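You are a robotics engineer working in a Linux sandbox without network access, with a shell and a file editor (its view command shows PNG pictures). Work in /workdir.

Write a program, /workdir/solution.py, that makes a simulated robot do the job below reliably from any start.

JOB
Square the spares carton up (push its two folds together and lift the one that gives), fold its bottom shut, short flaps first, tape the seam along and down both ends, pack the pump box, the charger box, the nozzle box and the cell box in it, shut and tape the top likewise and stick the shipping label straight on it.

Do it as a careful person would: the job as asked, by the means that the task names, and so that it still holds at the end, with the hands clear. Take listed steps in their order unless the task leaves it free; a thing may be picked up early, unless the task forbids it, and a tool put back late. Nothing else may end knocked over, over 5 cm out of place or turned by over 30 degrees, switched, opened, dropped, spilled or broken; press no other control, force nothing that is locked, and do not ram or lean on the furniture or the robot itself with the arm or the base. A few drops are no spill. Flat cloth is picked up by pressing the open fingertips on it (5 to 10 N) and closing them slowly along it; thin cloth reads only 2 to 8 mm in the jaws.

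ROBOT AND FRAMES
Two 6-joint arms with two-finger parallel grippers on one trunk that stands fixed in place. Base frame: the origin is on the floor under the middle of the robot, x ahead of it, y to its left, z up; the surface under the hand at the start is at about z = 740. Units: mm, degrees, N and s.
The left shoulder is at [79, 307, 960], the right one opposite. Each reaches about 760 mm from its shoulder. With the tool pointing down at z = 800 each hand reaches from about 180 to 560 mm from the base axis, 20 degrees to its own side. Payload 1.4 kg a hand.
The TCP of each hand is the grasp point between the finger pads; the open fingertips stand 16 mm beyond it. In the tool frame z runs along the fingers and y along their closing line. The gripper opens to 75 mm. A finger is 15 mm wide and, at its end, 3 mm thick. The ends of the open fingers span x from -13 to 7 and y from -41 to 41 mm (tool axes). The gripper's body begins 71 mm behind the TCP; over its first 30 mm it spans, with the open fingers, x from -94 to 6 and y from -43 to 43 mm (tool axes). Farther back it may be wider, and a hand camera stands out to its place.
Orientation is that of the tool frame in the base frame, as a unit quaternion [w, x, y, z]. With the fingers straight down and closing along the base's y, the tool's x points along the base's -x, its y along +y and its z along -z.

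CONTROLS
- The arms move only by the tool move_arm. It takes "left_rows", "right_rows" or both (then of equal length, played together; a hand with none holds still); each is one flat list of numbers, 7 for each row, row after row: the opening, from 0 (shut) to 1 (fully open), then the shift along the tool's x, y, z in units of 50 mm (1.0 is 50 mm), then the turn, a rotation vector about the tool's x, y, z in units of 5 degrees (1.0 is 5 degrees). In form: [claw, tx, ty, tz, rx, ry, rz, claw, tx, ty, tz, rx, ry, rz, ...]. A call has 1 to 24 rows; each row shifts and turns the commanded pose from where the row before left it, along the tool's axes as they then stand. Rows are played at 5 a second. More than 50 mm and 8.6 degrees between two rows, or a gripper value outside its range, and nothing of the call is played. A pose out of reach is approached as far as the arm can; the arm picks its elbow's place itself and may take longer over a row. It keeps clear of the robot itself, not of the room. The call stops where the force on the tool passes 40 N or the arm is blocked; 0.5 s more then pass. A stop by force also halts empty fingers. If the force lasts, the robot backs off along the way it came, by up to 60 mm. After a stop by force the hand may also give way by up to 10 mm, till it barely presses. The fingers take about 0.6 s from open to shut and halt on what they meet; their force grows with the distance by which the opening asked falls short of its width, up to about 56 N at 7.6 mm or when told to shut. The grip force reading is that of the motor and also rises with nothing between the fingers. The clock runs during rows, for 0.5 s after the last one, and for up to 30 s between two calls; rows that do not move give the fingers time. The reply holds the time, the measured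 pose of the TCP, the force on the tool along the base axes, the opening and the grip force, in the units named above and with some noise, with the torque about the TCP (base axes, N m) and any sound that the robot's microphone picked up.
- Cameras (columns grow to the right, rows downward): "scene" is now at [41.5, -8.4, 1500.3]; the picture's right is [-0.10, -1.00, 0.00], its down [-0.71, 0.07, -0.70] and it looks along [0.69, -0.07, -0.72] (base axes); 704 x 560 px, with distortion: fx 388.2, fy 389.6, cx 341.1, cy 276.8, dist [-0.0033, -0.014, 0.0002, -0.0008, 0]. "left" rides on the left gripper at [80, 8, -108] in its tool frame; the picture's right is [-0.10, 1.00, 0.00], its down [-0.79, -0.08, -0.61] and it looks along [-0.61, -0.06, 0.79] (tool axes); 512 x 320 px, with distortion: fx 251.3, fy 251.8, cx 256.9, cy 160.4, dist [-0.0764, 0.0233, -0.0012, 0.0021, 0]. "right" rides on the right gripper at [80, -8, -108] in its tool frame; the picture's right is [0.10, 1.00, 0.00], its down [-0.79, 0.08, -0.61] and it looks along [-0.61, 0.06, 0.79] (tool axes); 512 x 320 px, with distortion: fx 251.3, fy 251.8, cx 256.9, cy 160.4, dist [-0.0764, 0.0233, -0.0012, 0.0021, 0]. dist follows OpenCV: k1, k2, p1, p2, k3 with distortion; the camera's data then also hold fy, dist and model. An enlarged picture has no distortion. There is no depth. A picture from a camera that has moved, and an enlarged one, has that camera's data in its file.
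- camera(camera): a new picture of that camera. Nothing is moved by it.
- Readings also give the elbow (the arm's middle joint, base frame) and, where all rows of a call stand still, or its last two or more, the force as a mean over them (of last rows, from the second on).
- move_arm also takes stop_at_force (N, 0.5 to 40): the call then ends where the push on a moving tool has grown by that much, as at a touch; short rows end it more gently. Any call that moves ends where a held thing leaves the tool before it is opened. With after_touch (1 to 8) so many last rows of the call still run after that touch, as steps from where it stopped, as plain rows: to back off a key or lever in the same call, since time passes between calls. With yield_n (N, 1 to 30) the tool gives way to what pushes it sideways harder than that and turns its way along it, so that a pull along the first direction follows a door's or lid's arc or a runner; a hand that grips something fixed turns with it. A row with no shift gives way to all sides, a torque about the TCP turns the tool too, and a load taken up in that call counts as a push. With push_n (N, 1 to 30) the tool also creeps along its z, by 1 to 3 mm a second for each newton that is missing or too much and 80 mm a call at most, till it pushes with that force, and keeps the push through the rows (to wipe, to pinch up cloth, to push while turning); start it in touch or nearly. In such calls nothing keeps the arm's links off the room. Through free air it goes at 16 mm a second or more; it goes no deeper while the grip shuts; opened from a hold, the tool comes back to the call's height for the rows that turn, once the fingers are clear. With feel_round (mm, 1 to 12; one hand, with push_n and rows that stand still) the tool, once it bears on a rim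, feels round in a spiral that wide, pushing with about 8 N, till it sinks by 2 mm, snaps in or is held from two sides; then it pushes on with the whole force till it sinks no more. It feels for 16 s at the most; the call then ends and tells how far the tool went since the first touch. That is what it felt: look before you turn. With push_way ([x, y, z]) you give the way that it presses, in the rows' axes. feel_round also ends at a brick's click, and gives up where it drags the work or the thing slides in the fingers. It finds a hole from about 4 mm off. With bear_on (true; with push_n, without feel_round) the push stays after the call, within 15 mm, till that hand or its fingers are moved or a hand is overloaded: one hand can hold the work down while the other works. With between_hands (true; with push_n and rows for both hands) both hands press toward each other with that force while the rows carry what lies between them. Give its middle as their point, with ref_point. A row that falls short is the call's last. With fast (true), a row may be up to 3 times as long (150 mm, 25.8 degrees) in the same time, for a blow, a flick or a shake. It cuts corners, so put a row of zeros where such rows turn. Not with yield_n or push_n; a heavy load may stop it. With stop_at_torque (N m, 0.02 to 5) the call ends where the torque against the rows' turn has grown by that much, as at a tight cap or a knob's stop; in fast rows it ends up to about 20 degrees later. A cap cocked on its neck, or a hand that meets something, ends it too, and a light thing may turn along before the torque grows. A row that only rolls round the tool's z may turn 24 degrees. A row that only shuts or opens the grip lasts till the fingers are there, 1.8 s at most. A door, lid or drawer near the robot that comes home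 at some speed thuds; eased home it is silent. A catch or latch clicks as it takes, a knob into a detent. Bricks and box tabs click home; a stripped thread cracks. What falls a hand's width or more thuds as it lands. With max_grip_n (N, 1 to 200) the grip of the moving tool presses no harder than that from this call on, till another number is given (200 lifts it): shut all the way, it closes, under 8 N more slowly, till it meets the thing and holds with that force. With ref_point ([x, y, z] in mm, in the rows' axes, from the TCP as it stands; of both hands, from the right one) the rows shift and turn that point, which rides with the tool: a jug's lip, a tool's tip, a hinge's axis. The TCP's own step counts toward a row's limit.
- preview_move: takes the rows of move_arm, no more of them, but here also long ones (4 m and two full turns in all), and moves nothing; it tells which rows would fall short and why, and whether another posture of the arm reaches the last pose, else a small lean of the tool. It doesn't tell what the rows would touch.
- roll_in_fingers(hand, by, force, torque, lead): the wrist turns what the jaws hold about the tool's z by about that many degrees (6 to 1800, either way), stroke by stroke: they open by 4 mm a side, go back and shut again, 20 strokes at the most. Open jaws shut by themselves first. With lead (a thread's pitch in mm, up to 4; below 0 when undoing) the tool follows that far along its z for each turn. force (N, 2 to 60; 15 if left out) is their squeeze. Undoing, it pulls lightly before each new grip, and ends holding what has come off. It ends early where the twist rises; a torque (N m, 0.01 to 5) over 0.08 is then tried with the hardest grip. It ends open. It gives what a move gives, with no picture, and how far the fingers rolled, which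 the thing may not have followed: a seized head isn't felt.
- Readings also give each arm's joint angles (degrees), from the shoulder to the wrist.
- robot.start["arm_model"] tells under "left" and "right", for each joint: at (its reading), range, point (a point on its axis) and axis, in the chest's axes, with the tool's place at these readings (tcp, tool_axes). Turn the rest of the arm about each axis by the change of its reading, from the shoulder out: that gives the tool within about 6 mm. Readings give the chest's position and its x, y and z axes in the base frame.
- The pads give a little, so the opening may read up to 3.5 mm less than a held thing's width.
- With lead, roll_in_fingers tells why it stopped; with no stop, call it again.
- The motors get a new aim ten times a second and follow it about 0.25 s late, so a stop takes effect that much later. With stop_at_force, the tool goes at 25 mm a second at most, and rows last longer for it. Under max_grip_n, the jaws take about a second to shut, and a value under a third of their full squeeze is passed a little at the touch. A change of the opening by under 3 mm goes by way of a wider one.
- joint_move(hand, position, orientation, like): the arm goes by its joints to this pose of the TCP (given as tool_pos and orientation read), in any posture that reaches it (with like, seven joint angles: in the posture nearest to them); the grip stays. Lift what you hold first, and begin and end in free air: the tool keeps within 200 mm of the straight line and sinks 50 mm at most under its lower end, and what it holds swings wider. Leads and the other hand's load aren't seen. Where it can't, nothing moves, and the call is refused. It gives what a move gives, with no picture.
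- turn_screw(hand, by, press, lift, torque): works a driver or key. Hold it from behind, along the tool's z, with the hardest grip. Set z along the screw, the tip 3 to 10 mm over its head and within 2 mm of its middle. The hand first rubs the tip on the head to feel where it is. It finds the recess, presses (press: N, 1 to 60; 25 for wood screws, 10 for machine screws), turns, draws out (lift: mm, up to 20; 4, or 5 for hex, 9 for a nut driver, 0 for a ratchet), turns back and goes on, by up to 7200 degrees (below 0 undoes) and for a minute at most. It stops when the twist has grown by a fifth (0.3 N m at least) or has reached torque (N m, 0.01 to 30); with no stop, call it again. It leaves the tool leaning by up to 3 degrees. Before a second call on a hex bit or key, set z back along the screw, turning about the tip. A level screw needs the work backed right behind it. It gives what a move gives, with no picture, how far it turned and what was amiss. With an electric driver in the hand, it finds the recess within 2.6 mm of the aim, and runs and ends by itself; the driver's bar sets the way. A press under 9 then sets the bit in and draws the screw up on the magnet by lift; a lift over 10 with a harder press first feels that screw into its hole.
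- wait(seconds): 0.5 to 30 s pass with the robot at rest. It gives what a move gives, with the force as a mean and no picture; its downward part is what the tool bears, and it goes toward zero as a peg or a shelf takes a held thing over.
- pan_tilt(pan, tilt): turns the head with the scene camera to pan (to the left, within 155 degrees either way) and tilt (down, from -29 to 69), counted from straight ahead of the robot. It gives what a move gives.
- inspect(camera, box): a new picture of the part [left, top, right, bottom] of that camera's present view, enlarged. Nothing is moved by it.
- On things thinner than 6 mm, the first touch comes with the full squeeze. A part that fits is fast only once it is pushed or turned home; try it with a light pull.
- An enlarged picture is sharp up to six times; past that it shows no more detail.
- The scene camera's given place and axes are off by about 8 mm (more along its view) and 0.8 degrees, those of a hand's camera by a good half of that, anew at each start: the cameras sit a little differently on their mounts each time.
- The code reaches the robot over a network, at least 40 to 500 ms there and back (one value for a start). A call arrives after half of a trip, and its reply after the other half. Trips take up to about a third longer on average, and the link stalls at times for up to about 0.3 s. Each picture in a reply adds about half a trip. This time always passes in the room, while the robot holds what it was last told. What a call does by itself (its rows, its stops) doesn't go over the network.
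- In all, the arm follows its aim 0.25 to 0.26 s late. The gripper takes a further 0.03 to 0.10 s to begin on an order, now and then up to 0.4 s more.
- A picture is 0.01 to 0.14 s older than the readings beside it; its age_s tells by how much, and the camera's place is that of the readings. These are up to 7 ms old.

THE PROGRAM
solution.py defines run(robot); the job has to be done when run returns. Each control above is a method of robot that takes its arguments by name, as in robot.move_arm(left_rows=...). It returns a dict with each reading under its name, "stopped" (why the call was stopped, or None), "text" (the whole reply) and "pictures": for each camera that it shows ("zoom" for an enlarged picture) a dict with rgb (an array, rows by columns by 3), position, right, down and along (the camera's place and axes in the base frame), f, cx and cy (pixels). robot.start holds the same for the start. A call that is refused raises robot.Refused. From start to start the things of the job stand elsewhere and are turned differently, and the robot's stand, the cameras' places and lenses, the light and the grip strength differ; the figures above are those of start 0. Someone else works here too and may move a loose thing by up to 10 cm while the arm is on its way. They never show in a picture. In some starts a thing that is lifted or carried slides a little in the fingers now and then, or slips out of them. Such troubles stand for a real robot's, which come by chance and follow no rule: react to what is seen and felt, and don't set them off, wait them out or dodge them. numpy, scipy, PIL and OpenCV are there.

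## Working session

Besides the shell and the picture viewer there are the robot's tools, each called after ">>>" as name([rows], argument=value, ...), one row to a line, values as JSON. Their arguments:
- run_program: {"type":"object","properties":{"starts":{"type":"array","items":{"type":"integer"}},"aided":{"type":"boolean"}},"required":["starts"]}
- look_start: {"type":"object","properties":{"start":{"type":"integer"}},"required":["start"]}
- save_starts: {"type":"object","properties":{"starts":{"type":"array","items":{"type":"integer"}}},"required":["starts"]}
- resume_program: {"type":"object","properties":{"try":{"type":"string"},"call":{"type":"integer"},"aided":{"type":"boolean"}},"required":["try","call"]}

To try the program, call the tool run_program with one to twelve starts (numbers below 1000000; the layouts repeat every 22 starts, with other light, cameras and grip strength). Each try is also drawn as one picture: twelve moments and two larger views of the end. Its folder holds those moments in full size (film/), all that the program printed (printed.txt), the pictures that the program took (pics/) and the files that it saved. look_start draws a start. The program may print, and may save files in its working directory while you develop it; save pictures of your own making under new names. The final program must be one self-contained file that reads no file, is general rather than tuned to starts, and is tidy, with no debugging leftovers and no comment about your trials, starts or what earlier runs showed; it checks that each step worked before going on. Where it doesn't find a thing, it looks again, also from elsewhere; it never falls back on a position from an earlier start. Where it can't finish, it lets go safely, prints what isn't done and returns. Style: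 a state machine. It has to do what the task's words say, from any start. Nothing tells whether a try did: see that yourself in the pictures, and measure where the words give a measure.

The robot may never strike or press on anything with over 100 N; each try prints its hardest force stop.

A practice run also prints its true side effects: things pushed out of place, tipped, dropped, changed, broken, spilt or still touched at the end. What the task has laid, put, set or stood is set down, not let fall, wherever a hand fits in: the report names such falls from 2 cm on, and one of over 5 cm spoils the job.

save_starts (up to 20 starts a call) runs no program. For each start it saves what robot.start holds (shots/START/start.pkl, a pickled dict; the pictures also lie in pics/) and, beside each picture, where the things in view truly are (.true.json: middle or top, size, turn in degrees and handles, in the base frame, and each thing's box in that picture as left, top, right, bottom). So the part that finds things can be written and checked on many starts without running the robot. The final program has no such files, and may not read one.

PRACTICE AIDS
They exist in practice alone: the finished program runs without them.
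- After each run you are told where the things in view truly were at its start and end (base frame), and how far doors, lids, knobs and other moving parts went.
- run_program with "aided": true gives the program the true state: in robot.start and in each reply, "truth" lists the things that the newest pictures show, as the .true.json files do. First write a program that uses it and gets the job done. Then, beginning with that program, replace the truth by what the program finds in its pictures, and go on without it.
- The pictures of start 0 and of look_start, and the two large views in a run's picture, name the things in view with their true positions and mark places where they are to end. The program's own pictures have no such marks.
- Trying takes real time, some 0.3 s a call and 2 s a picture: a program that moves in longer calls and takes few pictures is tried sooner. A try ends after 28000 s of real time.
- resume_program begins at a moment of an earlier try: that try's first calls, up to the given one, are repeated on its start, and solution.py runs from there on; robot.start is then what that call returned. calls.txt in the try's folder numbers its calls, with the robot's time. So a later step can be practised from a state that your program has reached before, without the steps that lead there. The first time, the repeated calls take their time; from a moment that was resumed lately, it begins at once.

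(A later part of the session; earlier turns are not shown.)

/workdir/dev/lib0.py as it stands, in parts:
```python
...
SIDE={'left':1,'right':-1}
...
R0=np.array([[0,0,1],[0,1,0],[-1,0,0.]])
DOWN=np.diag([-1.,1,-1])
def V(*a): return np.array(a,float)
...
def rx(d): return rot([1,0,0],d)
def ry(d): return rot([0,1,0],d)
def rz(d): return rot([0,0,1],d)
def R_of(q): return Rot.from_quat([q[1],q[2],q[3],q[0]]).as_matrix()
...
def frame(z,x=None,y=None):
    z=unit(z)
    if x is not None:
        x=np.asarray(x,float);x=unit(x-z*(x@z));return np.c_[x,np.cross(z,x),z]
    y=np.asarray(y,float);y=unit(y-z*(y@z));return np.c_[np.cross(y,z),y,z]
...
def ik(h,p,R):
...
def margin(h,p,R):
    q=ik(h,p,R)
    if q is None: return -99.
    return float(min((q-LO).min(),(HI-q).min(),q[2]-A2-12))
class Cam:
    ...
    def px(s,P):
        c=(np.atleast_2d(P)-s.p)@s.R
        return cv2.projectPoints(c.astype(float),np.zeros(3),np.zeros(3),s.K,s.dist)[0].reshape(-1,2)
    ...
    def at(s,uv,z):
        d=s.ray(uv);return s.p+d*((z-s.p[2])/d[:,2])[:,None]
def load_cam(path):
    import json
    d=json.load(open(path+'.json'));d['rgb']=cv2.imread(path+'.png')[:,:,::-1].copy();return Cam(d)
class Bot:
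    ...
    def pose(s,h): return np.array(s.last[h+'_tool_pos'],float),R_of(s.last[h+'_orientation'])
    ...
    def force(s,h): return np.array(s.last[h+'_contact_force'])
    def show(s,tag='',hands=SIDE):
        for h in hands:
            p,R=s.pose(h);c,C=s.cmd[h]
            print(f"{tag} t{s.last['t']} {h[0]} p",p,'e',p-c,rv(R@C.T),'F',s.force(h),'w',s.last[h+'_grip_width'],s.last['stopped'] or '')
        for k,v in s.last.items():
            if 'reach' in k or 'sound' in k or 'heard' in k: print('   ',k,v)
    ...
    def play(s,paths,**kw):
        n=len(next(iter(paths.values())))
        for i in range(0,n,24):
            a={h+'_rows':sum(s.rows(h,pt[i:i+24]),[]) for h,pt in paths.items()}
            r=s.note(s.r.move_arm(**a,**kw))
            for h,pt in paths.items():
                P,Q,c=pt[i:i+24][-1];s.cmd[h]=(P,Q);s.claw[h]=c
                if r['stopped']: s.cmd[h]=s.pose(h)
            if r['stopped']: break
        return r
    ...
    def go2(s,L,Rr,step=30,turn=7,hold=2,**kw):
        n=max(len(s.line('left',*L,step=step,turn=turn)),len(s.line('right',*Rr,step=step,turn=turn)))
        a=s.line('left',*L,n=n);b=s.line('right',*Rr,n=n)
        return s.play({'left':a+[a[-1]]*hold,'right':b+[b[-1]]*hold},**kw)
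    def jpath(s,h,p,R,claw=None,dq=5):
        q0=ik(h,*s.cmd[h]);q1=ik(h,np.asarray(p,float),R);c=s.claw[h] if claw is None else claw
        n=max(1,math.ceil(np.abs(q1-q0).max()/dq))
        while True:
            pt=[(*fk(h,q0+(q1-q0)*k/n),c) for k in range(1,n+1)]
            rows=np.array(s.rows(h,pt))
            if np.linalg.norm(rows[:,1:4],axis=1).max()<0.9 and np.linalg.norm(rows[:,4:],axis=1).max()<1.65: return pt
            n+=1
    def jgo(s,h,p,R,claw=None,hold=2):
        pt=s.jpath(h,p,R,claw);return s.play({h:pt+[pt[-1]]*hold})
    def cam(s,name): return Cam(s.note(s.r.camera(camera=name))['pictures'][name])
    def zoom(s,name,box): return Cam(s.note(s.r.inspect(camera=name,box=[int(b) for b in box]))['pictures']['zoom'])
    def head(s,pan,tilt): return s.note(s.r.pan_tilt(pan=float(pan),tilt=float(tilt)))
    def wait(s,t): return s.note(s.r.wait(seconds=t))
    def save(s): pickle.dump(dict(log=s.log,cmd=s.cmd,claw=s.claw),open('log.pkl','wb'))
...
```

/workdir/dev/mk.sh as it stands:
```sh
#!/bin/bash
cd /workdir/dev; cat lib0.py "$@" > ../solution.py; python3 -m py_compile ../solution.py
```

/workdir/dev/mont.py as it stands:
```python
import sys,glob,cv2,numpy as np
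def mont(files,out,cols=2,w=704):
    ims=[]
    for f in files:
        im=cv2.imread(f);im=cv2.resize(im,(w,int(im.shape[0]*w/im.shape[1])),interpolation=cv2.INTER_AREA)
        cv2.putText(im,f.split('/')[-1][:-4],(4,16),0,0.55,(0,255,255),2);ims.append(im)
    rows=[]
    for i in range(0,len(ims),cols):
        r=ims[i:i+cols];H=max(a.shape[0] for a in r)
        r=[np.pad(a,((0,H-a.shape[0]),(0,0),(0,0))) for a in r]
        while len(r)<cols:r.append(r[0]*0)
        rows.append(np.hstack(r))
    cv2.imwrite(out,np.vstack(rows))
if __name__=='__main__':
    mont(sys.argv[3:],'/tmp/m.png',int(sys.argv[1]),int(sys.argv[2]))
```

>>> run_program(starts=[0], aided=true)

```text
start 0: the program ran to its end; ended at 21 s after 11 calls; force stops 0; side effects: none; picture: runs/006_start0/film.png
truly, at the start (base frame, mm): spares carton middle [475.0, -250.0, 742.0], turned -90.0 degrees; pump box middle [453.0, 39.0, 757.0], turned 179.0 degrees; spares carton inside top [430.0, -250.0, 828.0], turned -90.0 degrees; charger box middle [632.0, 42.0, 757.0], turned -110.0 degrees; nozzle box middle [601.0, -76.0, 754.0], turned -162.0 degrees; cell box middle [438.0, -69.0, 751.0], turned 41.0 degrees; shipping label middle [715.0, -40.0, 815.0], turned -90.0 degrees; folded teal t-shirt middle [357.0, 296.0, 769.0], turned -89.0 degrees; spares carton left bottom flap middle [385.0, -215.0, 749.0], turned to 0.0 degrees (shut 90.0, open 0.0); spares carton front bottom flap middle [381.0, -250.0, 742.0], turned to 0.0 degrees (shut 90.0, open 0.0); folded teal t-shirt middle [365.0, 287.0, 749.0], turned -91.0 degrees; spares carton left wall middle [475.0, -215.0, 749.0], turned to 2.0 degrees (shut 90.0, open 0.0); spares carton back bottom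 flap middle [381.0, -420.0, 752.0], turned to 0.0 degrees (shut 90.0, open 0.0); spares carton back wall middle [475.0, -420.0, 752.0], turned to 178.0 degrees (shut 90.0, open 0.0); spares carton left top flap middle [565.0, -215.0, 749.0], turned to 0.0 degrees (shut 90.0, open 0.0); spares carton front top flap middle [569.0, -250.0, 742.0], turned to 0.0 degrees (shut 90.0, open 0.0)
truly, at the end (base frame, mm): spares carton middle [475.0, -250.0, 742.0], turned -90.0 degrees; pump box middle [453.0, 39.0, 757.0], turned 179.0 degrees; spares carton inside top [430.0, -250.0, 828.0], turned -90.0 degrees; charger box middle [632.0, 42.0, 757.0], turned -110.0 degrees; nozzle box middle [601.0, -76.0, 754.0], turned -162.0 degrees; cell box middle [438.0, -69.0, 751.0], turned 41.0 degrees; shipping label middle [715.0, -40.0, 815.0], turned -90.0 degrees; folded teal t-shirt middle [357.0, 296.0, 769.0], turned -89.0 degrees; folded teal t-shirt middle [365.0, 287.0, 749.0], turned -91.0 degrees; spares carton back bottom flap middle [381.0, -420.0, 752.0], turned to 0.0 degrees (shut 90.0, open 0.0); spares carton right bottom flap middle [385.0, -455.0, 745.0], turned to -0.0 degrees (shut 90.0, open 0.0); spares carton front bottom flap middle [381.0, -250.0, 742.0], turned to 0.0 degrees (shut 90.0, open 0.0); spares carton back wall middle [475.0, -420.0, 752.0], turned to 178.0 degrees (shut 90.0, open 0.0); spares carton left bottom flap middle [385.0, -215.0, 749.0], turned to 0.0 degrees (shut 90.0, open 0.0)
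truly, parts that move: spares carton left bottom flap turns from 90 (shut) to 0 (open) degrees: 0 at the start, 0 to 0 on the way, 0 at the end; spares carton front bottom flap turns from 90 (shut) to 0 (open) degrees: 0 at the start, 0 to 0 on the way, 0 at the end; spares carton left wall turns from 90 (shut) to 0 (open) degrees: 2 at the start, 2 to 2 on the way, 2 at the end; spares carton back bottom flap turns from 90 (shut) to 0 (open) degrees: 0 at the start, 0 to 0 on the way, 0 at the end; spares carton back wall turns from 90 (shut) to 0 (open) degrees: 178 at the start, 178 to 178 on the way, 178 at the end; spares carton left top flap turns from 90 (shut) to 0 (open) degrees: 0 at the start, 0 to 0 on the way, 0 at the end; spares carton front top flap turns from 90 (shut) to 0 (open) degrees: 0 at the start, 0 to 0 on the way, 0 at the end; spares carton back top flap turns from 90 (shut) to 0 (open) degrees: 0 at the start, 0 to 0 on the way, 0 at the end
{'name': 'red tape gun', 'centre': [544.0, -656.0, 769.0], 'size': [307.0, 125.0, 58.0], 'yaw': 10.0, 'tilt': 0, 'foot_top_z': [740.0, 798.0], 'handles': [[455.0, -689.0, 769.0]]}
{'name': 'carton leaflet', 'centre': [739.0, -335.0, 873.0], 'size': [420.0, 193.0, 265.0], 'yaw': -90.0, 'tilt': 0, 'foot_top_z': [740.0, 1005.0]}
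{'name': 'spares carton right top flap', 'centre': [565.0, -455.0, 745.0], 'handles': [[600.0, -455.0, 745.0]], 'moves': 'turns', 'axis': [0.0, -1.0, 0.03], 'pivot': [522.0, -455.0, 745.0], 'now': -0.0, 'shut_open': [90.0, 0.0]}
{'name': 'spares carton back top flap', 'centre': [569.0, -420.0, 752.0], 'handles': [[604.0, -420.0, 752.0]], 'moves': 'turns', 'axis': [0.0, 1.0, 0.0], 'pivot': [526.0, -420.0, 752.0], 'now': 0.0, 'shut_open': [90.0, 0.0]}
None
```

```bash
cd /workdir/dev; ls ../runs/006_start0/pics/; python3 mont.py 2 704 ../runs/006_start0/pics/*zoom.png $(ls ../runs/006_start0/pics/*right.png | tail -2)
```

```text
000_left.json
000_left.png
000_right.json
000_right.png
000_scene.json
000_scene.png
004_right.json
004_right.png
005_zoom.json
005_zoom.png
009_right.json
009_right.png
013_scene.json
013_scene.png
014_zoom.json
014_zoom.png
```

View /tmp/m.png

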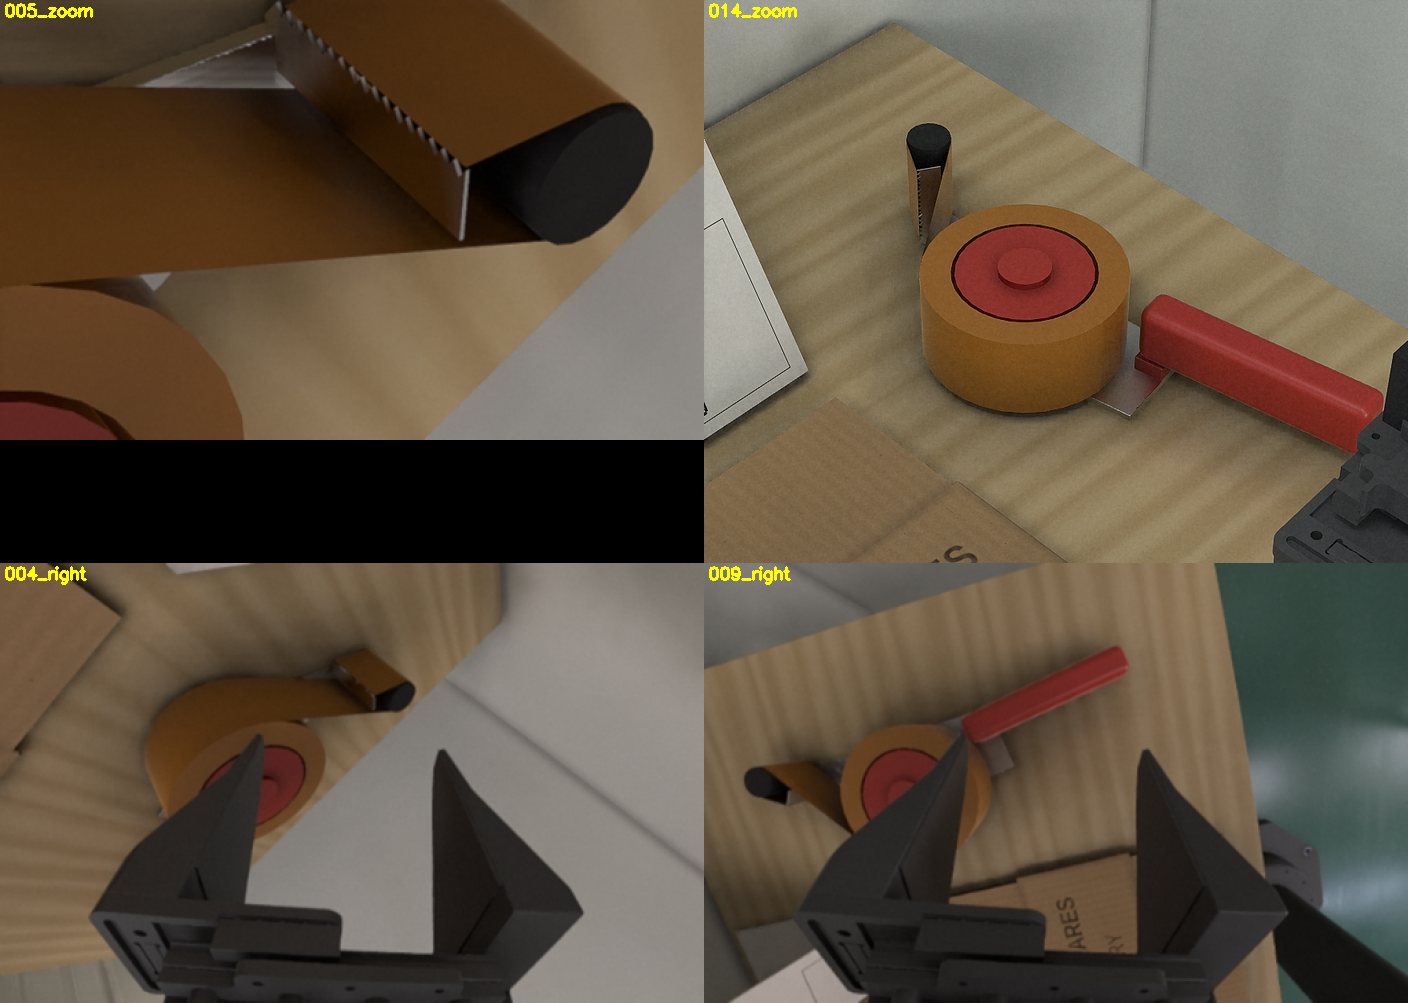

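```bash
cd /workdir/dev; python3 -c "
from lib0 import *
G=rz(10);g=V(544,-656,0)
def loc(P): return (P-g)@G
c=load_cam('../runs/005_start0/pics/006_zoom')
print('roll ctr',loc(c.at([[340,281],[246,281],[434,281],[207,279],[481,279]],793)))
print('roller',loc(c.at([[61,208],[32,208],[90,208],[61,179],[61,238]],794)))
print('blade',loc(c.at([[104,262],[110,235]],794)))
print('plate',loc(c.at([[533,269],[520,205],[420,158],[468,148],[155,206],[220,202],[483,283]],742)))
print('handle',loc(c.at([[468,150],[480,198],[704,68],[704,128]],782)))
c=load_cam('../runs/006_start0/pics/009_right');s=512/704
print('handle',loc(c.at(np.array([[961-704,718-563],[972-704,740-563],[1120-704,646-563],[1129-704,668-563]])*s,782)))
print('roller',loc(c.at(np.array([[756-704,781-563]])*s,794)))
print('roll',loc(c.at(np.array([[840-704,786-563],[900-704,790-563]])*s,794)))
print('blade',loc(c.at(np.array([[787-704,804-563],[790-704,790-563]])*s,794)))
c=load_cam('../runs/006_start0/pics/014_zoom')
print(loc(c.at([[225,136],[321,272],[213,169],[237,167]],794)),loc(c.at([[426,416]],742)),loc(c.at([[440,310],[460,295],[678,395]],785)))
c=load_cam('../runs/006_start0/pics/005_zoom')
print(loc(c.at([[467,168],[462,238],[595,175],[625,103],[550,243]],794)))
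"

```

```text
roll ctr [[ -4.2  56.7 793. ]
 [ 43.7  43.9 793. ]
 [-48.7  68.5 793. ]
 [ 64.3  37.2 793. ]
 [-70.   73.2 793. ]]
roller [[133.8 -23.1 794. ]
 [151.3 -28.3 794. ]
 [116.8 -18.1 794. ]
 [128.  -37.9 794. ]
 [140.   -7.5 794. ]]
blade [[119.2  12.4 794. ]
 [110.5  -0.8 794. ]]
plate [[-107.7   85.4  742. ]
 [-108.4   47.9  742. ]
 [ -62.9    6.5  742. ]
 [ -88.9    9.   742. ]
 [ 101.6  -14.3  742. ]
 [  58.9   -4.2  742. ]
 [ -80.    86.4  742. ]]
handle [[ -80.    11.6  782. ]
 [ -80.3   35.8  782. ]
 [-180.9    7.6  782. ]
 [-177.    32.9  782. ]]
handle [[ -30.6  -31.3  782. ]
 [ -30.4  -13.4  782. ]
 [-156.2  -26.2  782. ]
 [-155.8   -9.6  782. ]]
roller [[132.4 -59.8 794. ]]
roll [[ 72.8 -27.  794. ]
 [ 32.2  -4.2 794. ]]
blade [[119.5 -33.8 794. ]
 [111.  -41.9 794. ]]
[[126.9 -48.6 794. ]
 [ 21.9  13.2 794. ]
 [115.4 -22.  794. ]
 [105.9 -30.7 794. ]] [[-50.8  24.6 742. ]] [[ -37.6   -5.7  785. ]
 [ -40.   -21.   785. ]
 [-163.5  -20.1  785. ]]
[[ 138.   -68.8  794. ]
 [ 125.1  -87.3  794. ]
 [ 157.6 -118.   794. ]
 [ 173.8 -104.9  794. ]
 [ 137.7 -124.2  794. ]]
```

```bash
cd /workdir/dev; cat > e1.py <<'EOF'
def run(robot):
    b=Bot(robot)
    b.head(-5,45)
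    c=b.cam('scene');al=c.R[:,2]
    P=V(430,-40,1100)
    for i,(R,cl) in enumerate(((frame([0,1,0],y=-al*V(1,0,1)),1),(frame([0,1,0],x=al*V(1,0,1)),1),(frame([0,1,0],x=al*V(1,0,1)),0))):
        print(ik('right',P,R))
        if margin('right',P,R)<1: R=R@rz(180);print(ik('right',P,R))
        b.jgo('right',P,R,cl,hold=6);b.show('',['right'])
        u=c.px(P-R[:,2]*70-R[:,0]*0)[0]
        b.zoom('scene',[u[0]-110,u[1]-90,u[0]+110,u[1]+90])
    b.cam('right')
    b.save()
EOF
./mk.sh e1.py; python3 -c "
from lib0 import *
al=V(.7,0,-.7);P=V(430,-40,1100)
for R in (frame([0,1,0],y=-al*V(1,0,1)),frame([0,1,0],x=al*V(1,0,1))): print(ik('right',P,R),ik('right',P,R@rz(180)))"
```

```text
[ 13.1  17.4 105.  -32.4  13.1  45. ] [  15.5   11.9  128.2  -50.1   15.5 -135. ]
[ 15.5   4.9 120.2 -35.1  15.5 -45. ] [ 13.1  23.2 112.6 -45.8  13.1 135. ]
```

>>> run_program(starts=[0])

```text
start 0: the program ran to its end; ended at 17 s after 10 calls; force stops 0; side effects: none; picture: runs/007_start0/film.png
truly, at the start (base frame, mm): spares carton middle [475.0, -250.0, 742.0], turned -90.0 degrees; pump box middle [453.0, 39.0, 757.0], turned 179.0 degrees; spares carton inside top [430.0, -250.0, 828.0], turned -90.0 degrees; charger box middle [632.0, 42.0, 757.0], turned -110.0 degrees; nozzle box middle [601.0, -76.0, 754.0], turned -162.0 degrees; cell box middle [438.0, -69.0, 751.0], turned 41.0 degrees; shipping label middle [715.0, -40.0, 815.0], turned -90.0 degrees; folded teal t-shirt middle [357.0, 296.0, 769.0], turned -89.0 degrees; spares carton left bottom flap middle [385.0, -215.0, 749.0], turned to 0.0 degrees (shut 90.0, open 0.0); spares carton front bottom flap middle [381.0, -250.0, 742.0], turned to 0.0 degrees (shut 90.0, open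 0.0); folded teal t-shirt middle [365.0, 287.0, 749.0], turned -91.0 degrees; spares carton left wall middle [475.0, -215.0, 749.0], turned to 2.0 degrees (shut 90.0, open 0.0); spares carton back bottom flap middle [381.0, -420.0, 752.0], turned to 0.0 degrees (shut 90.0, open 0.0); spares carton back wall middle [475.0, -420.0, 752.0], turned to 178.0 degrees (shut 90.0, open 0.0); spares carton left top flap middle [565.0, -215.0, 749.0], turned to 0.0 degrees (shut 90.0, open 0.0); spares carton front top flap middle [569.0, -250.0, 742.0], turned to 0.0 degrees (shut 90.0, open 0.0)
truly, at the end (base frame, mm): spares carton middle [475.0, -250.0, 742.0], turned -90.0 degrees; pump box middle [453.0, 39.0, 757.0], turned 179.0 degrees; spares carton inside top [430.0, -250.0, 828.0], turned -90.0 degrees; charger box middle [632.0, 42.0, 757.0], turned -110.0 degrees; nozzle box middle [601.0, -76.0, 754.0], turned -162.0 degrees; cell box middle [438.0, -69.0, 751.0], turned 41.0 degrees; shipping label middle [715.0, -40.0, 815.0], turned -90.0 degrees; folded teal t-shirt middle [357.0, 296.0, 769.0], turned -89.0 degrees; folded teal t-shirt middle [365.0, 287.0, 749.0], turned -91.0 degrees; spares carton left bottom flap middle [385.0, -215.0, 749.0], turned to 0.0 degrees (shut 90.0, open 0.0); spares carton left wall middle [475.0, -215.0, 749.0], turned to 2.0 degrees (shut 90.0, open 0.0); spares carton left top flap middle [565.0, -215.0, 749.0], turned to 0.0 degrees (shut 90.0, open 0.0); spares carton front bottom flap middle [381.0, -250.0, 742.0], turned to 0.0 degrees (shut 90.0, open 0.0); spares carton front top flap middle [569.0, -250.0, 742.0], turned to 0.0 degrees (shut 90.0, open 0.0)
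truly, parts that move: spares carton left bottom flap turns from 90 (shut) to 0 (open) degrees: 0 at the start, 0 to 0 on the way, 0 at the end; spares carton front bottom flap turns from 90 (shut) to 0 (open) degrees: 0 at the start, 0 to 0 on the way, 0 at the end; spares carton left wall turns from 90 (shut) to 0 (open) degrees: 2 at the start, 2 to 2 on the way, 2 at the end; spares carton back bottom flap turns from 90 (shut) to 0 (open) degrees: 0 at the start, 0 to 0 on the way, 0 at the end; spares carton back wall turns from 90 (shut) to 0 (open) degrees: 178 at the start, 178 to 178 on the way, 178 at the end; spares carton left top flap turns from 90 (shut) to 0 (open) degrees: 0 at the start, 0 to 0 on the way, 0 at the end; spares carton front top flap turns from 90 (shut) to 0 (open) degrees: 0 at the start, 0 to 0 on the way, 0 at the end
[ 13.1  17.4 105.  -32.5  13.1  45.2]
 t8.2 r p [ 429.8  -40.4 1101.7] e [-0.2 -0.4  1.7] [ 0.  -0.4 -0.3] F [0.8 0.2 0.7] w 75.0 
[ 15.5   4.9 120.2 -35.1  15.5 -44.8]
 t13.8 r p [ 431.2  -40.5 1098. ] e [ 1.2 -0.5 -2. ] [-0.1  0.2  0.1] F [ 2.1 -0.3 -0.4] w 75.0 
[ 15.5   4.9 120.2 -35.1  15.5 -44.8]
 t16.5 r p [ 430.7  -40.3 1098.2] e [ 0.7 -0.3 -1.8] [-0.3 -0.   0.2] F [ 1.6 -0.2  0.3] w 0.0
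```

```bash
cd /workdir/dev; cat > t1.py <<'EOF'
from lib0 import *
import glob,json
from mont import mont
run='../runs/007_start0'
L=pickle.load(open(run+'/log.pkl','rb'))['log']
zs=sorted(glob.glob(run+'/pics/*zoom.png'));out=[]
for z in zs:
    n=int(z.split('/')[-1][:3]);c=load_cam(z[:-4])
    r=[l for l in L[:n+1] if 'right_tool_pos' in l][-1]
    p=np.array(r['right_tool_pos']);R=R_of(r['right_orientation']);im=c.rgb[:,:,::-1].copy()
    k=0 if z==zs[0] else 1
    for a in range(-100,121,20):
        for zz in range(-160,21,20):
            P=V(a,0,zz) if k==1 else V(0,a,zz)
            if z==zs[0]: P=V(a,0,zz)
            else: P=V(0,a,zz)
            u=c.px(p+R@P)[0];cv2.circle(im,tuple(int(v) for v in u),3 if a==0 or zz==0 else 1,(0,0,255),-1)
    cv2.imwrite(f'/tmp/z{n}.png',im);out.append(f'/tmp/z{n}.png')
mont(out+sorted(glob.glob(run+'/pics/*right.png'))[-1:],'/tmp/m.png')
EOF
python3 t1.py
```

```text
(no output)
```

View /tmp/m.png

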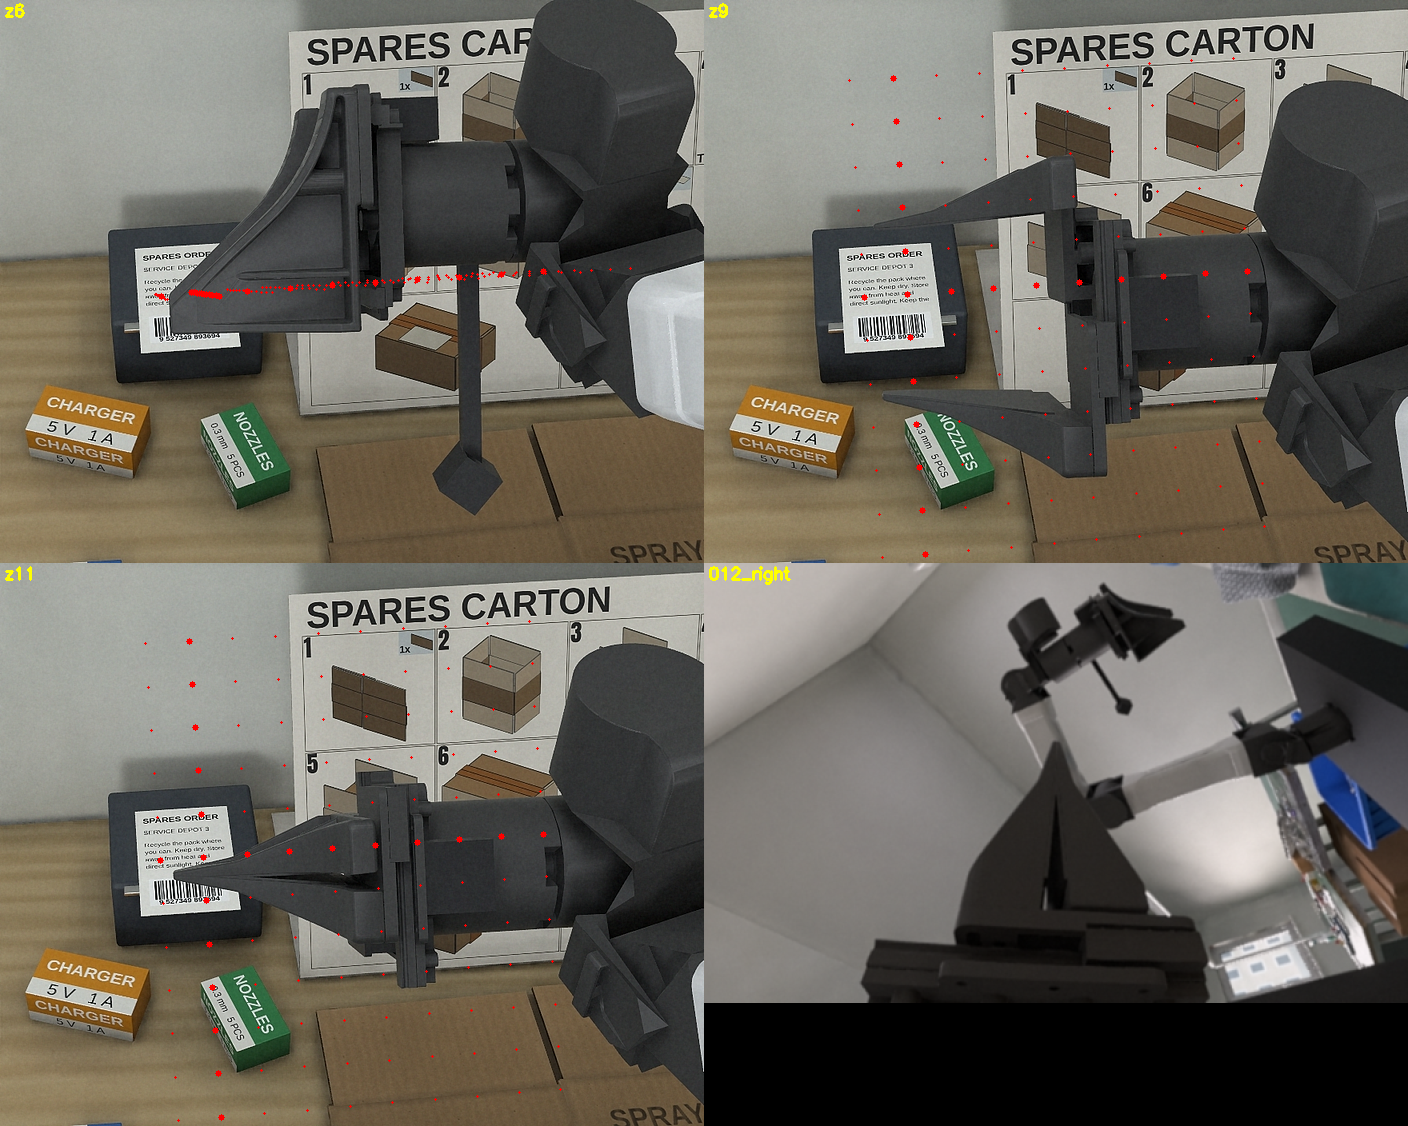

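```bash
cd /workdir/dev; cat >> lib0.py <<'EOF'
TIP=V(-1,0,16)
def tcp_for(tip,R,off=TIP): return np.asarray(tip,float)-R@off
def tr(b,tag=''):
    t=b.truth;c=t.get('spares carton',{})
    print(tag,'carton',c.get('centre'),c.get('yaw'),c.get('tilt'),' '.join(f"{''.join(w[0] for w in k.split()[2:])}{'' if 'front' not in k else ''}={v['now']:.0f}" for k,v in sorted(t.items()) if 'now' in v))
EOF
cat > e2.py <<'EOF'
def run(robot):
    b=Bot(robot)
    b.head(-25,55)
    RL=rx(-20)@DOWN;RR=rx(50)@DOWN
    b.go2((tcp_for([475,-112,860],RL),RL,0),(tcp_for([475,-565,860],RR),RR,0))
    b.go2((tcp_for([475,-112,770],RL),RL,0),(tcp_for([475,-565,770],RR),RR,0))
    b.show()
    for z in range(755,724,-5):
        b.go2((tcp_for([475,-112,z],RL),RL,0),(tcp_for([475,-565,z],RR),RR,0))
        for h in SIDE:
            p,R=b.pose(h);print(z,h[0],p+R@TIP,b.force(h),end=' | ')
        print()
    b.cam('scene');b.cam('left');b.cam('right');tr(b)
    b.save()
EOF
./mk.sh e2.py
```

```text
(no output)
```

>>> run_program(starts=[0], aided=true)

```text
start 0: the program ran to its end; ended at 14 s after 13 calls; force stops 0; side effects: none; picture: runs/008_start0/film.png
truly, at the start (base frame, mm): spares carton middle [475.0, -250.0, 742.0], turned -90.0 degrees; pump box middle [453.0, 39.0, 757.0], turned 179.0 degrees; spares carton inside top [430.0, -250.0, 828.0], turned -90.0 degrees; charger box middle [632.0, 42.0, 757.0], turned -110.0 degrees; nozzle box middle [601.0, -76.0, 754.0], turned -162.0 degrees; cell box middle [438.0, -69.0, 751.0], turned 41.0 degrees; shipping label middle [715.0, -40.0, 815.0], turned -90.0 degrees; folded teal t-shirt middle [357.0, 296.0, 769.0], turned -89.0 degrees; spares carton left bottom flap middle [385.0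, -215.0, 749.0], turned to 0.0 degrees (shut 90.0, open 0.0); spares carton front bottom flap middle [381.0, -250.0, 742.0], turned to 0.0 degrees (shut 90.0, open 0.0); folded teal t-shirt middle [365.0, 287.0, 749.0], turned -91.0 degrees; spares carton left wall middle [475.0, -215.0, 749.0], turned to 2.0 degrees (shut 90.0, open 0.0); spares carton back bottom flap middle [381.0, -420.0, 752.0], turned to 0.0 degrees (shut 90.0, open 0.0); spares carton back wall middle [475.0, -420.0, 752.0], turned to 178.0 degrees (shut 90.0, open 0.0); spares carton left top flap middle [565.0, -215.0, 749.0], turned to 0.0 degrees (shut 90.0, open 0.0); spares carton front top flap middle [569.0, -250.0, 742.0], turned to 0.0 degrees (shut 90.0, open 0.0)
truly, at the end (base frame, mm): spares carton middle [475.0, -250.0, 742.0], turned -90.0 degrees; pump box middle [453.0, 39.0, 757.0], turned 179.0 degrees; spares carton inside top [430.0, -250.0, 828.0], turned -90.0 degrees; charger box middle [632.0, 42.0, 757.0], turned -110.0 degrees; nozzle box middle [601.0, -76.0, 754.0], turned -162.0 degrees; cell box middle [438.0, -69.0, 751.0], turned 41.0 degrees; shipping label middle [715.0, -40.0, 815.0], turned -90.0 degrees; spares carton back bottom flap middle [381.0, -420.0, 752.0], turned to 0.0 degrees (shut 90.0, open 0.0); spares carton back wall middle [475.0, -420.0, 752.0], turned to 178.0 degrees (shut 90.0, open 0.0); folded teal t-shirt middle [365.0, 287.0, 749.0], turned -91.0 degrees; folded teal t-shirt middle [357.0, 296.0, 769.0], turned -89.0 degrees; spares carton back top flap middle [569.0, -420.0, 752.0], turned to 0.0 degrees (shut 90.0, open 0.0); spares carton front bottom flap middle [381.0, -250.0, 742.0], turned to 0.0 degrees (shut 90.0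, open 0.0); red tape gun middle [544.0, -656.0, 769.0], turned 10.0 degrees; spares carton left bottom flap middle [385.0, -215.0, 749.0], turned to 0.0 degrees (shut 90.0, open 0.0); spares carton left wall middle [475.0, -215.0, 749.0], turned to 2.0 degrees (shut 90.0, open 0.0)
truly, parts that move: spares carton left bottom flap turns from 90 (shut) to 0 (open) degrees: 0 at the start, 0 to 0 on the way, 0 at the end; spares carton front bottom flap turns from 90 (shut) to 0 (open) degrees: 0 at the start, 0 to 0 on the way, 0 at the end; spares carton left wall turns from 90 (shut) to 0 (open) degrees: 2 at the start, 2 to 2 on the way, 2 at the end; spares carton back bottom flap turns from 90 (shut) to 0 (open) degrees: 0 at the start, 0 to 0 on the way, 0 at the end; spares carton back wall turns from 90 (shut) to 0 (open) degrees: 178 at the start, 178 to 178 on the way, 178 at the end; spares carton left top flap turns from 90 (shut) to 0 (open) degrees: 0 at the start, 0 to 0 on the way, 0 at the end; spares carton front top flap turns from 90 (shut) to 0 (open) degrees: 0 at the start, 0 to 0 on the way, 0 at the end; spares carton back top flap turns from 90 (shut) to 0 (open) degrees: 0 at the start, 0 to 0 on the way, 0 at the end
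 t5.7 l p [399.9 122.3 836.5] e [-74.1 228.8  51.5] [ 8.7 -0.2  0. ] F [-0.1  0.5 -0.7] w 0.0 
 t5.7 r p [ 403.7 -457.   844.9] e [-70.3 120.3  64.6] [-22.3  -0.3  -0.3] F [-1.5  1.   1.1] w 0.0 
755 l [401.7 120.9 807.2] [0.4 0.2 0. ] | 755 r [ 404.4 -454.8  815.9] [-1.4  1.6  1.2] | 
750 l [401.3 122.1 803.2] [-0.1 -1.1  0.4] | 750 r [ 404.1 -456.2  811.8] [-2.5  1.9  0.2] | 
745 l [401.7 122.  797.4] [ 0.4 -0.2  0.4] | 745 r [ 404.6 -457.7  806.9] [-1.   0.9 -0.1] | 
740 l [400.6 123.9 792.3] [-1.4  0.   0.6] | 740 r [ 404.4 -460.4  802.2] [-0.7  0.8  1.1] | 
735 l [401.4 124.4 787.6] [-0.2 -0.2  0.5] | 735 r [ 404.3 -462.   797.8] [-1.1  1.   0.7] | 
730 l [401.9 124.8 783.1] [ 0.1 -0.2  0.3] | 730 r [ 405.3 -464.   792.8] [-1.2  1.4  1.2] | 
725 l [401.9 126.4 778.3] [-0.7 -1.3  0.9] | 725 r [ 404.9 -465.8  788.1] [-1.2  0.8  0.1] | 
 carton [475.0, -250.0, 742.0] -90.0 0 bbf=0 btf=0 bw=178 fbf=0 ftf=0 lbf=0 ltf=0 lw=2
```

```bash
cd /workdir/dev; python3 -c "
import pickle
L=pickle.load(open('../runs/008_start0/log.pkl','rb'))['log']
print(L[2]['stopped']);print(L[2]['text'])"; cat ../runs/008_start0/calls.txt | head -4
```

```text
None
t: 4.1
left_tool_pos: [399.9, 109.7, 926.3]
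left_orientation: [0.002, 0.002, 0.995, -0.097]
left_contact_force: [-6.1, 2.6, -1.6]
left_wrist_torque: [0.01, -0.05, -0.02]
left_grip_width: 0.0
left_grasp_force: 37.3
left_joint angles: [22.4, 31.5, 0.0, 77.2, 66.9, 79.8, 22.7]
left_elbow: [206.2, 240.1, 1185.0]
right_tool_pos: [401.3, -423.3, 926.8]
right_orientation: [0.0, 0.001, 0.972, 0.237]
right_contact_force: [-1.1, 2.3, -0.9]
right_wrist_torque: [-0.02, 0.03, 0.01]
right_grip_width: 0.0
right_grasp_force: 43.3
right_joint angles: [-27.4, 42.7, 0.0, 62.8, 87.9, 65.9, -30.2]
right_elbow: [236.9, -392.0, 1154.0]
right hand out of reach, approached as far as the arm can: row 11 (row 11: joint 4 at its end (1 is at the shoulder); short by 11.0 mm and 1.0 degrees)
left joints allow a turn about the tool's z of: [140.0, -90.0]
right joints allow a turn about the tool's z of: [150.0, -90.0]
chest position: [-0.1, -0.1, 960.0]
chest axes: [[1.0, 0.0, 0.0], [0.0, 1.0, 0.0], [0.0, 0.0, 1.0]]
head pan, tilt: [-24.9, 54.9]
1 1.3 s pan_tilt
2 4.1 s move_arm
3 5.7 s move_arm
4 6.9 s move_arm
```

```bash
cd /workdir/dev; python3 - <<'EOF'
s=open('lib0.py').read()
s=s.replace("""        n=len(next(iter(paths.values())))
""","""        n=len(next(iter(paths.values())))
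        for h,pt in paths.items():
            m=min(margin(h,P,Q) for P,Q,c in pt)
            if m<0: print('  !! margin',h,round(m,1),pt[-1][0])
""")
s=s.replace("""                if r['stopped']: s.cmd[h]=s.pose(h)
            if r['stopped']: break""","""                if r['stopped'] or 'out of reach' in r['text']: s.cmd[h]=s.pose(h)
            if 'out of reach' in r['text']: print('  !!',[l for l in r['text'].split('\\n') if 'out of reach' in l]);break
            if r['stopped']: print('  !! stopped',r['stopped']);break""")
s=s.replace("""    def jgo(s,h,p,R,claw=None,hold=2):""","""    def jgo2(s,L,Rr,hold=2):
        a=s.jpath('left',*L);c=s.jpath('right',*Rr);n=max(len(a),len(c))+hold
        return s.play({'left':a+[a[-1]]*(n-len(a)),'right':c+[c[-1]]*(n-len(c))})
    def tips(s,tag=''):
        print(tag,' | '.join(f"{h[0]} {s.pose(h)[0]+s.pose(h)[1]@TIP} e{s.pose(h)[0]-s.cmd[h][0]} F{s.force(h)}" for h in SIDE))
    def jgo(s,h,p,R,claw=None,hold=2):""")
open('lib0.py','w').write(s)
EOF
cat > e2.py <<'EOF'
def run(robot):
    b=Bot(robot)
    b.head(-25,55)
    RL=rx(-20)@DOWN;RR=rx(35)@ry(-15)@DOWN
    b.jgo2((tcp_for([475,-112,860],RL),RL,0),(tcp_for([475,-565,860],RR),RR,0))
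    b.go2((tcp_for([475,-112,770],RL),RL,0),(tcp_for([475,-565,770],RR),RR,0))
    for z in range(755,724,-5):
        b.go2((tcp_for([475,-112,z],RL),RL,0),(tcp_for([475,-565,z],RR),RR,0))
        b.tips(z)
    b.cam('scene');b.cam('left');b.cam('right');tr(b)
    b.save()
EOF
./mk.sh e2.py; python3 -c "
from lib0 import *
RR=rx(35)@ry(-15)@DOWN;print(RR[:,2])
for p in ([475,-565,860],[475,-565,740],[475,-370,900]): print(ik('right',tcp_for(p,RR),RR))"
```

```text
[ 0.3  0.6 -0.8]
None
None
[-23.4  41.3  69.5  67.9  52.3 -18.2]
```

>>> run_program(starts=[0], aided=true)

```text
start 0: the program crashed; ended at 1 s after 1 calls; force stops 0; side effects: none; picture: runs/009_start0/film.png
truly, at the start (base frame, mm): spares carton middle [475.0, -250.0, 742.0], turned -90.0 degrees; pump box middle [453.0, 39.0, 757.0], turned 179.0 degrees; spares carton inside top [430.0, -250.0, 828.0], turned -90.0 degrees; charger box middle [632.0, 42.0, 757.0], turned -110.0 degrees; nozzle box middle [601.0, -76.0, 754.0], turned -162.0 degrees; cell box middle [438.0, -69.0, 751.0], turned 41.0 degrees; shipping label middle [715.0, -40.0, 815.0], turned -90.0 degrees; folded teal t-shirt middle [357.0, 296.0, 769.0], turned -89.0 degrees; spares carton left bottom flap middle [385.0, -215.0, 749.0], turned to 0.0 degrees (shut 90.0, open 0.0); spares carton front bottom flap middle [381.0, -250.0, 742.0], turned to 0.0 degrees (shut 90.0, open 0.0); folded teal t-shirt middle [365.0, 287.0, 749.0], turned -91.0 degrees; spares carton left wall middle [475.0, -215.0, 749.0], turned to 2.0 degrees (shut 90.0, open 0.0); spares carton back bottom flap middle [381.0, -420.0, 752.0], turned to 0.0 degrees (shut 90.0, open 0.0); spares carton back wall middle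 [475.0, -420.0, 752.0], turned to 178.0 degrees (shut 90.0, open 0.0); spares carton left top flap middle [565.0, -215.0, 749.0], turned to 0.0 degrees (shut 90.0, open 0.0); spares carton front top flap middle [569.0, -250.0, 742.0], turned to 0.0 degrees (shut 90.0, open 0.0)
truly, at the end (base frame, mm): spares carton middle [475.0, -250.0, 742.0], turned -90.0 degrees; pump box middle [453.0, 39.0, 757.0], turned 179.0 degrees; spares carton inside top [430.0, -250.0, 828.0], turned -90.0 degrees; charger box middle [632.0, 42.0, 757.0], turned -110.0 degrees; nozzle box middle [601.0, -76.0, 754.0], turned -162.0 degrees; cell box middle [438.0, -69.0, 751.0], turned 41.0 degrees; shipping label middle [715.0, -40.0, 815.0], turned -90.0 degrees; folded teal t-shirt middle [357.0, 296.0, 769.0], turned -89.0 degrees; spares carton left bottom flap middle [385.0, -215.0, 749.0], turned to 0.0 degrees (shut 90.0, open 0.0); spares carton front bottom flap middle [381.0, -250.0, 742.0], turned to 0.0 degrees (shut 90.0, open 0.0); folded teal t-shirt middle [365.0, 287.0, 749.0], turned -91.0 degrees; spares carton left wall middle [475.0, -215.0, 749.0], turned to 2.0 degrees (shut 90.0, open 0.0); spares carton back bottom flap middle [381.0, -420.0, 752.0], turned to 0.0 degrees (shut 90.0, open 0.0); spares carton back wall middle [475.0, -420.0, 752.0], turned to 178.0 degrees (shut 90.0, open 0.0); spares carton left top flap middle [565.0, -215.0, 749.0], turned to 0.0 degrees (shut 90.0, open 0.0); spares carton front top flap middle [569.0, -250.0, 742.0], turned to 0.0 degrees (shut 90.0, open 0.0)
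truly, parts that move: spares carton left bottom flap turns from 90 (shut) to 0 (open) degrees: 0 at the start, 0 to 0 on the way, 0 at the end; spares carton front bottom flap turns from 90 (shut) to 0 (open) degrees: 0 at the start, 0 to 0 on the way, 0 at the end; spares carton left wall turns from 90 (shut) to 0 (open) degrees: 2 at the start, 2 to 2 on the way, 2 at the end; spares carton back bottom flap turns from 90 (shut) to 0 (open) degrees: 0 at the start, 0 to 0 on the way, 0 at the end; spares carton back wall turns from 90 (shut) to 0 (open) degrees: 178 at the start, 178 to 178 on the way, 178 at the end; spares carton left top flap turns from 90 (shut) to 0 (open) degrees: 0 at the start, 0 to 0 on the way, 0 at the end; spares carton front top flap turns from 90 (shut) to 0 (open) degrees: 0 at the start, 0 to 0 on the way, 0 at the end
Traceback (most recent call last):
  File "solution.py", line 163, in run
    b.jgo2((tcp_for([475,-112,860],RL),RL,0),(tcp_for([475,-565,860],RR),RR,0))
    ~~~~~~^^^^^^^^^^^^^^^^^^^^^^^^^^^^^^^^^^^^^^^^^^^^^^^^^^^^^^^^^^^^^^^^^^^^^
  File "solution.py", line 133, in jgo2
    a=s.jpath('left',*L);c=s.jpath('right',*Rr);n=max(len(a),len(c))+hold
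  File "solution.py", line 126, in jpath
    n=max(1,math.ceil(np.abs(q1-q0).max()/dq))
                             ~~^~~
TypeError: unsupported operand type(s) for -: 'NoneType' and 'float'
```

```bash
cd /workdir/dev; cat > t2.py <<'EOF'
from lib0 import *
def aim(az,pitch,roll=0): return rz(az)@ry(pitch)@rx(roll)@R0
for z in (740,840,930,1000):
  for pitch in (30,45,60,75,90,105):
    out=[]
    for roll in (0,90):
      ok=[r for r in range(100,850,10) if margin('right',tcp_for([60+r,-300,z],aim(0,pitch,roll)),aim(0,pitch,roll))>4]
      out.append((min(ok),max(ok)) if ok else None)
    print(z,pitch,out)
c=load_cam('../shots/1/pics/000_scene')
for z in (800,850,880,900): print(z,c.at([[95,405],[650,418]],z))
c=load_cam('../runs/004_start0/pics/003_scene')
for z in (800,850,880,900): print(z,c.at([[370,545],[300,560]],z))
EOF
python3 t2.py
```

```text
740 30 [(360, 720), (100, 740)]
740 45 [(280, 680), (290, 700)]
740 60 [(220, 620), (250, 650)]
740 75 [(140, 550), (180, 590)]
740 90 [(100, 480), (110, 520)]
740 105 [(100, 420), (100, 450)]
840 30 [(320, 720), (100, 750)]
840 45 [(220, 670), (280, 700)]
840 60 [(100, 600), (100, 640)]
840 75 [(100, 530), (100, 570)]
840 90 [(100, 460), (100, 510)]
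840 105 [(100, 380), (100, 410)]
930 30 [(190, 710), (160, 740)]
930 45 [(110, 640), (130, 680)]
930 60 [(100, 570), (110, 620)]
930 75 [(100, 500), (100, 540)]
930 90 [(100, 400), (100, 440)]
930 105 [(100, 270), (110, 280)]
1000 30 [(140, 680), (170, 720)]
1000 45 [(100, 610), (150, 660)]
1000 60 [(100, 530), (130, 580)]
1000 75 [(110, 440), (140, 490)]
1000 90 [(200, 250), (240, 290)]
1000 105 [None, None]
800 [[ 165.5  458.2  800. ]
 [ 194.7 -543.   800. ]]
850 [[ 155.5  425.   850. ]
 [ 182.6 -503.   850. ]]
880 [[ 149.5  405.1  880. ]
 [ 175.3 -479.   880. ]]
900 [[ 145.5  391.8  900. ]
 [ 170.5 -463.   900. ]]
800 [[  70.8 -102.2  800. ]
 [  97.8   -1.5  800. ]]
850 [[ 67.9 -97.4 850. ]
 [ 92.9  -3.9 850. ]]
880 [[ 66.1 -94.5 880. ]
 [ 90.   -5.4 880. ]]
900 [[ 64.9 -92.6 900. ]
 [ 88.   -6.4 900. ]]
```

View /workdir/shots/17/pics/000_scene.png

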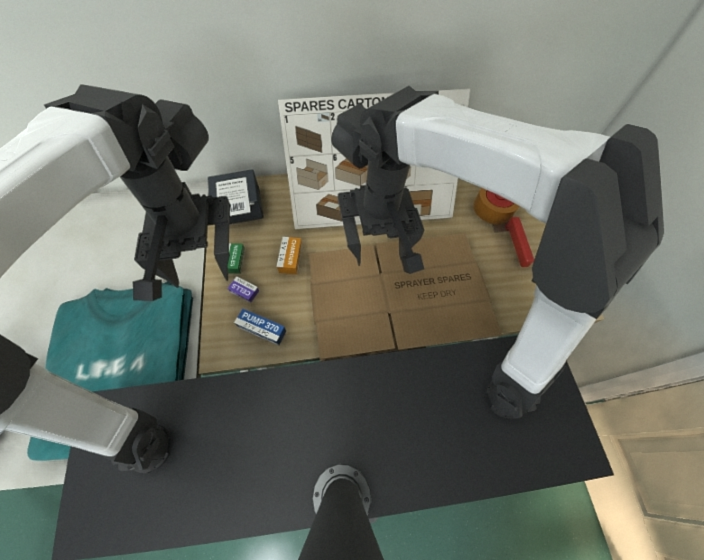

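```bash
cd /workdir/dev; cat >> lib0.py <<'EOF'
def aim(az,pitch,roll=0): return rz(az)@ry(pitch)@rx(roll)@R0
def at(h,tip,R,claw=None): return (tcp_for(tip,R),R,claw)
EOF
cat > e2.py <<'EOF'
RL=frame([0.3,-0.45,-0.85],y=[0,1,0]);RR=frame([0.2,0.55,-0.85],y=[0,1,0])
def run(robot):
    b=Bot(robot)
    b.head(-12,58)
    X=425;yl=70;yr=-340
    b.jgo2(at('left',[X,yl+15,860],RL,0),at('right',[X,yr-25,860],RR,0))
    b.go2(at('left',[X,yl+15,770],RL,0),at('right',[X,yr-25,770],RR,0))
    for z in range(755,724,-5):
        b.go2(at('left',[X,yl+15,z],RL,0),at('right',[X,yr-25,z],RR,0))
        b.tips(z)
    b.go2(at('left',[X,yl+15,738],RL,0),at('right',[X,yr-25,742],RR,0))
    b.cam('scene');b.cam('left');b.cam('right');tr(b)
    b.go2(at('left',[X,yl+3,738],RL,0),at('right',[X,yr+5,742],RR,0),step=8);b.tips();tr(b)
    def arc(t,r=158): return V(X,yr+170-r*math.cos(math.radians(t)),742+r*math.sin(math.radians(t)))
    for t0 in range(0,90,15):
        b.play({'right':[at('right',arc(t),RR,0) for t in (t0+3,t0+6,t0+9,t0+12,t0+15,t0+15)]});b.tips(t0+15);tr(b)
    b.cam('scene')
    for t0 in range(90,30,-15):
        b.play({'right':[at('right',arc(t),RR,0) for t in (t0-5,t0-10,t0-15,t0-15)]});b.tips(t0-15);tr(b)
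    b.wait(5);tr(b)
    b.cam('scene')
    b.save()
EOF
./mk.sh e2.py; python3 -c "
from lib0 import *
RL=frame([0.3,-0.45,-0.85],y=[0,1,0]);RR=frame([0.2,0.55,-0.85],y=[0,1,0])
for p in ([425,-365,860],[425,-365,740],[425,-170,900]): print(ik('right',tcp_for(p,RR),RR))
for p in ([425,85,860],[425,85,740]): print(ik('left',tcp_for(p,RL),RL))"
```

```text
[-23.6  34.7  88.3  59.5  55.5 -28.2]
[-23.6  47.9  96.1  38.5  55.5 -28.2]
[  5.1  20.4 101.   42.4  59.1   5.7]
[ 20.8  21.3 108.9  22.4  71.8  20.7]
[ 20.8  37.8 116.6  -1.7  71.8  20.7]
```

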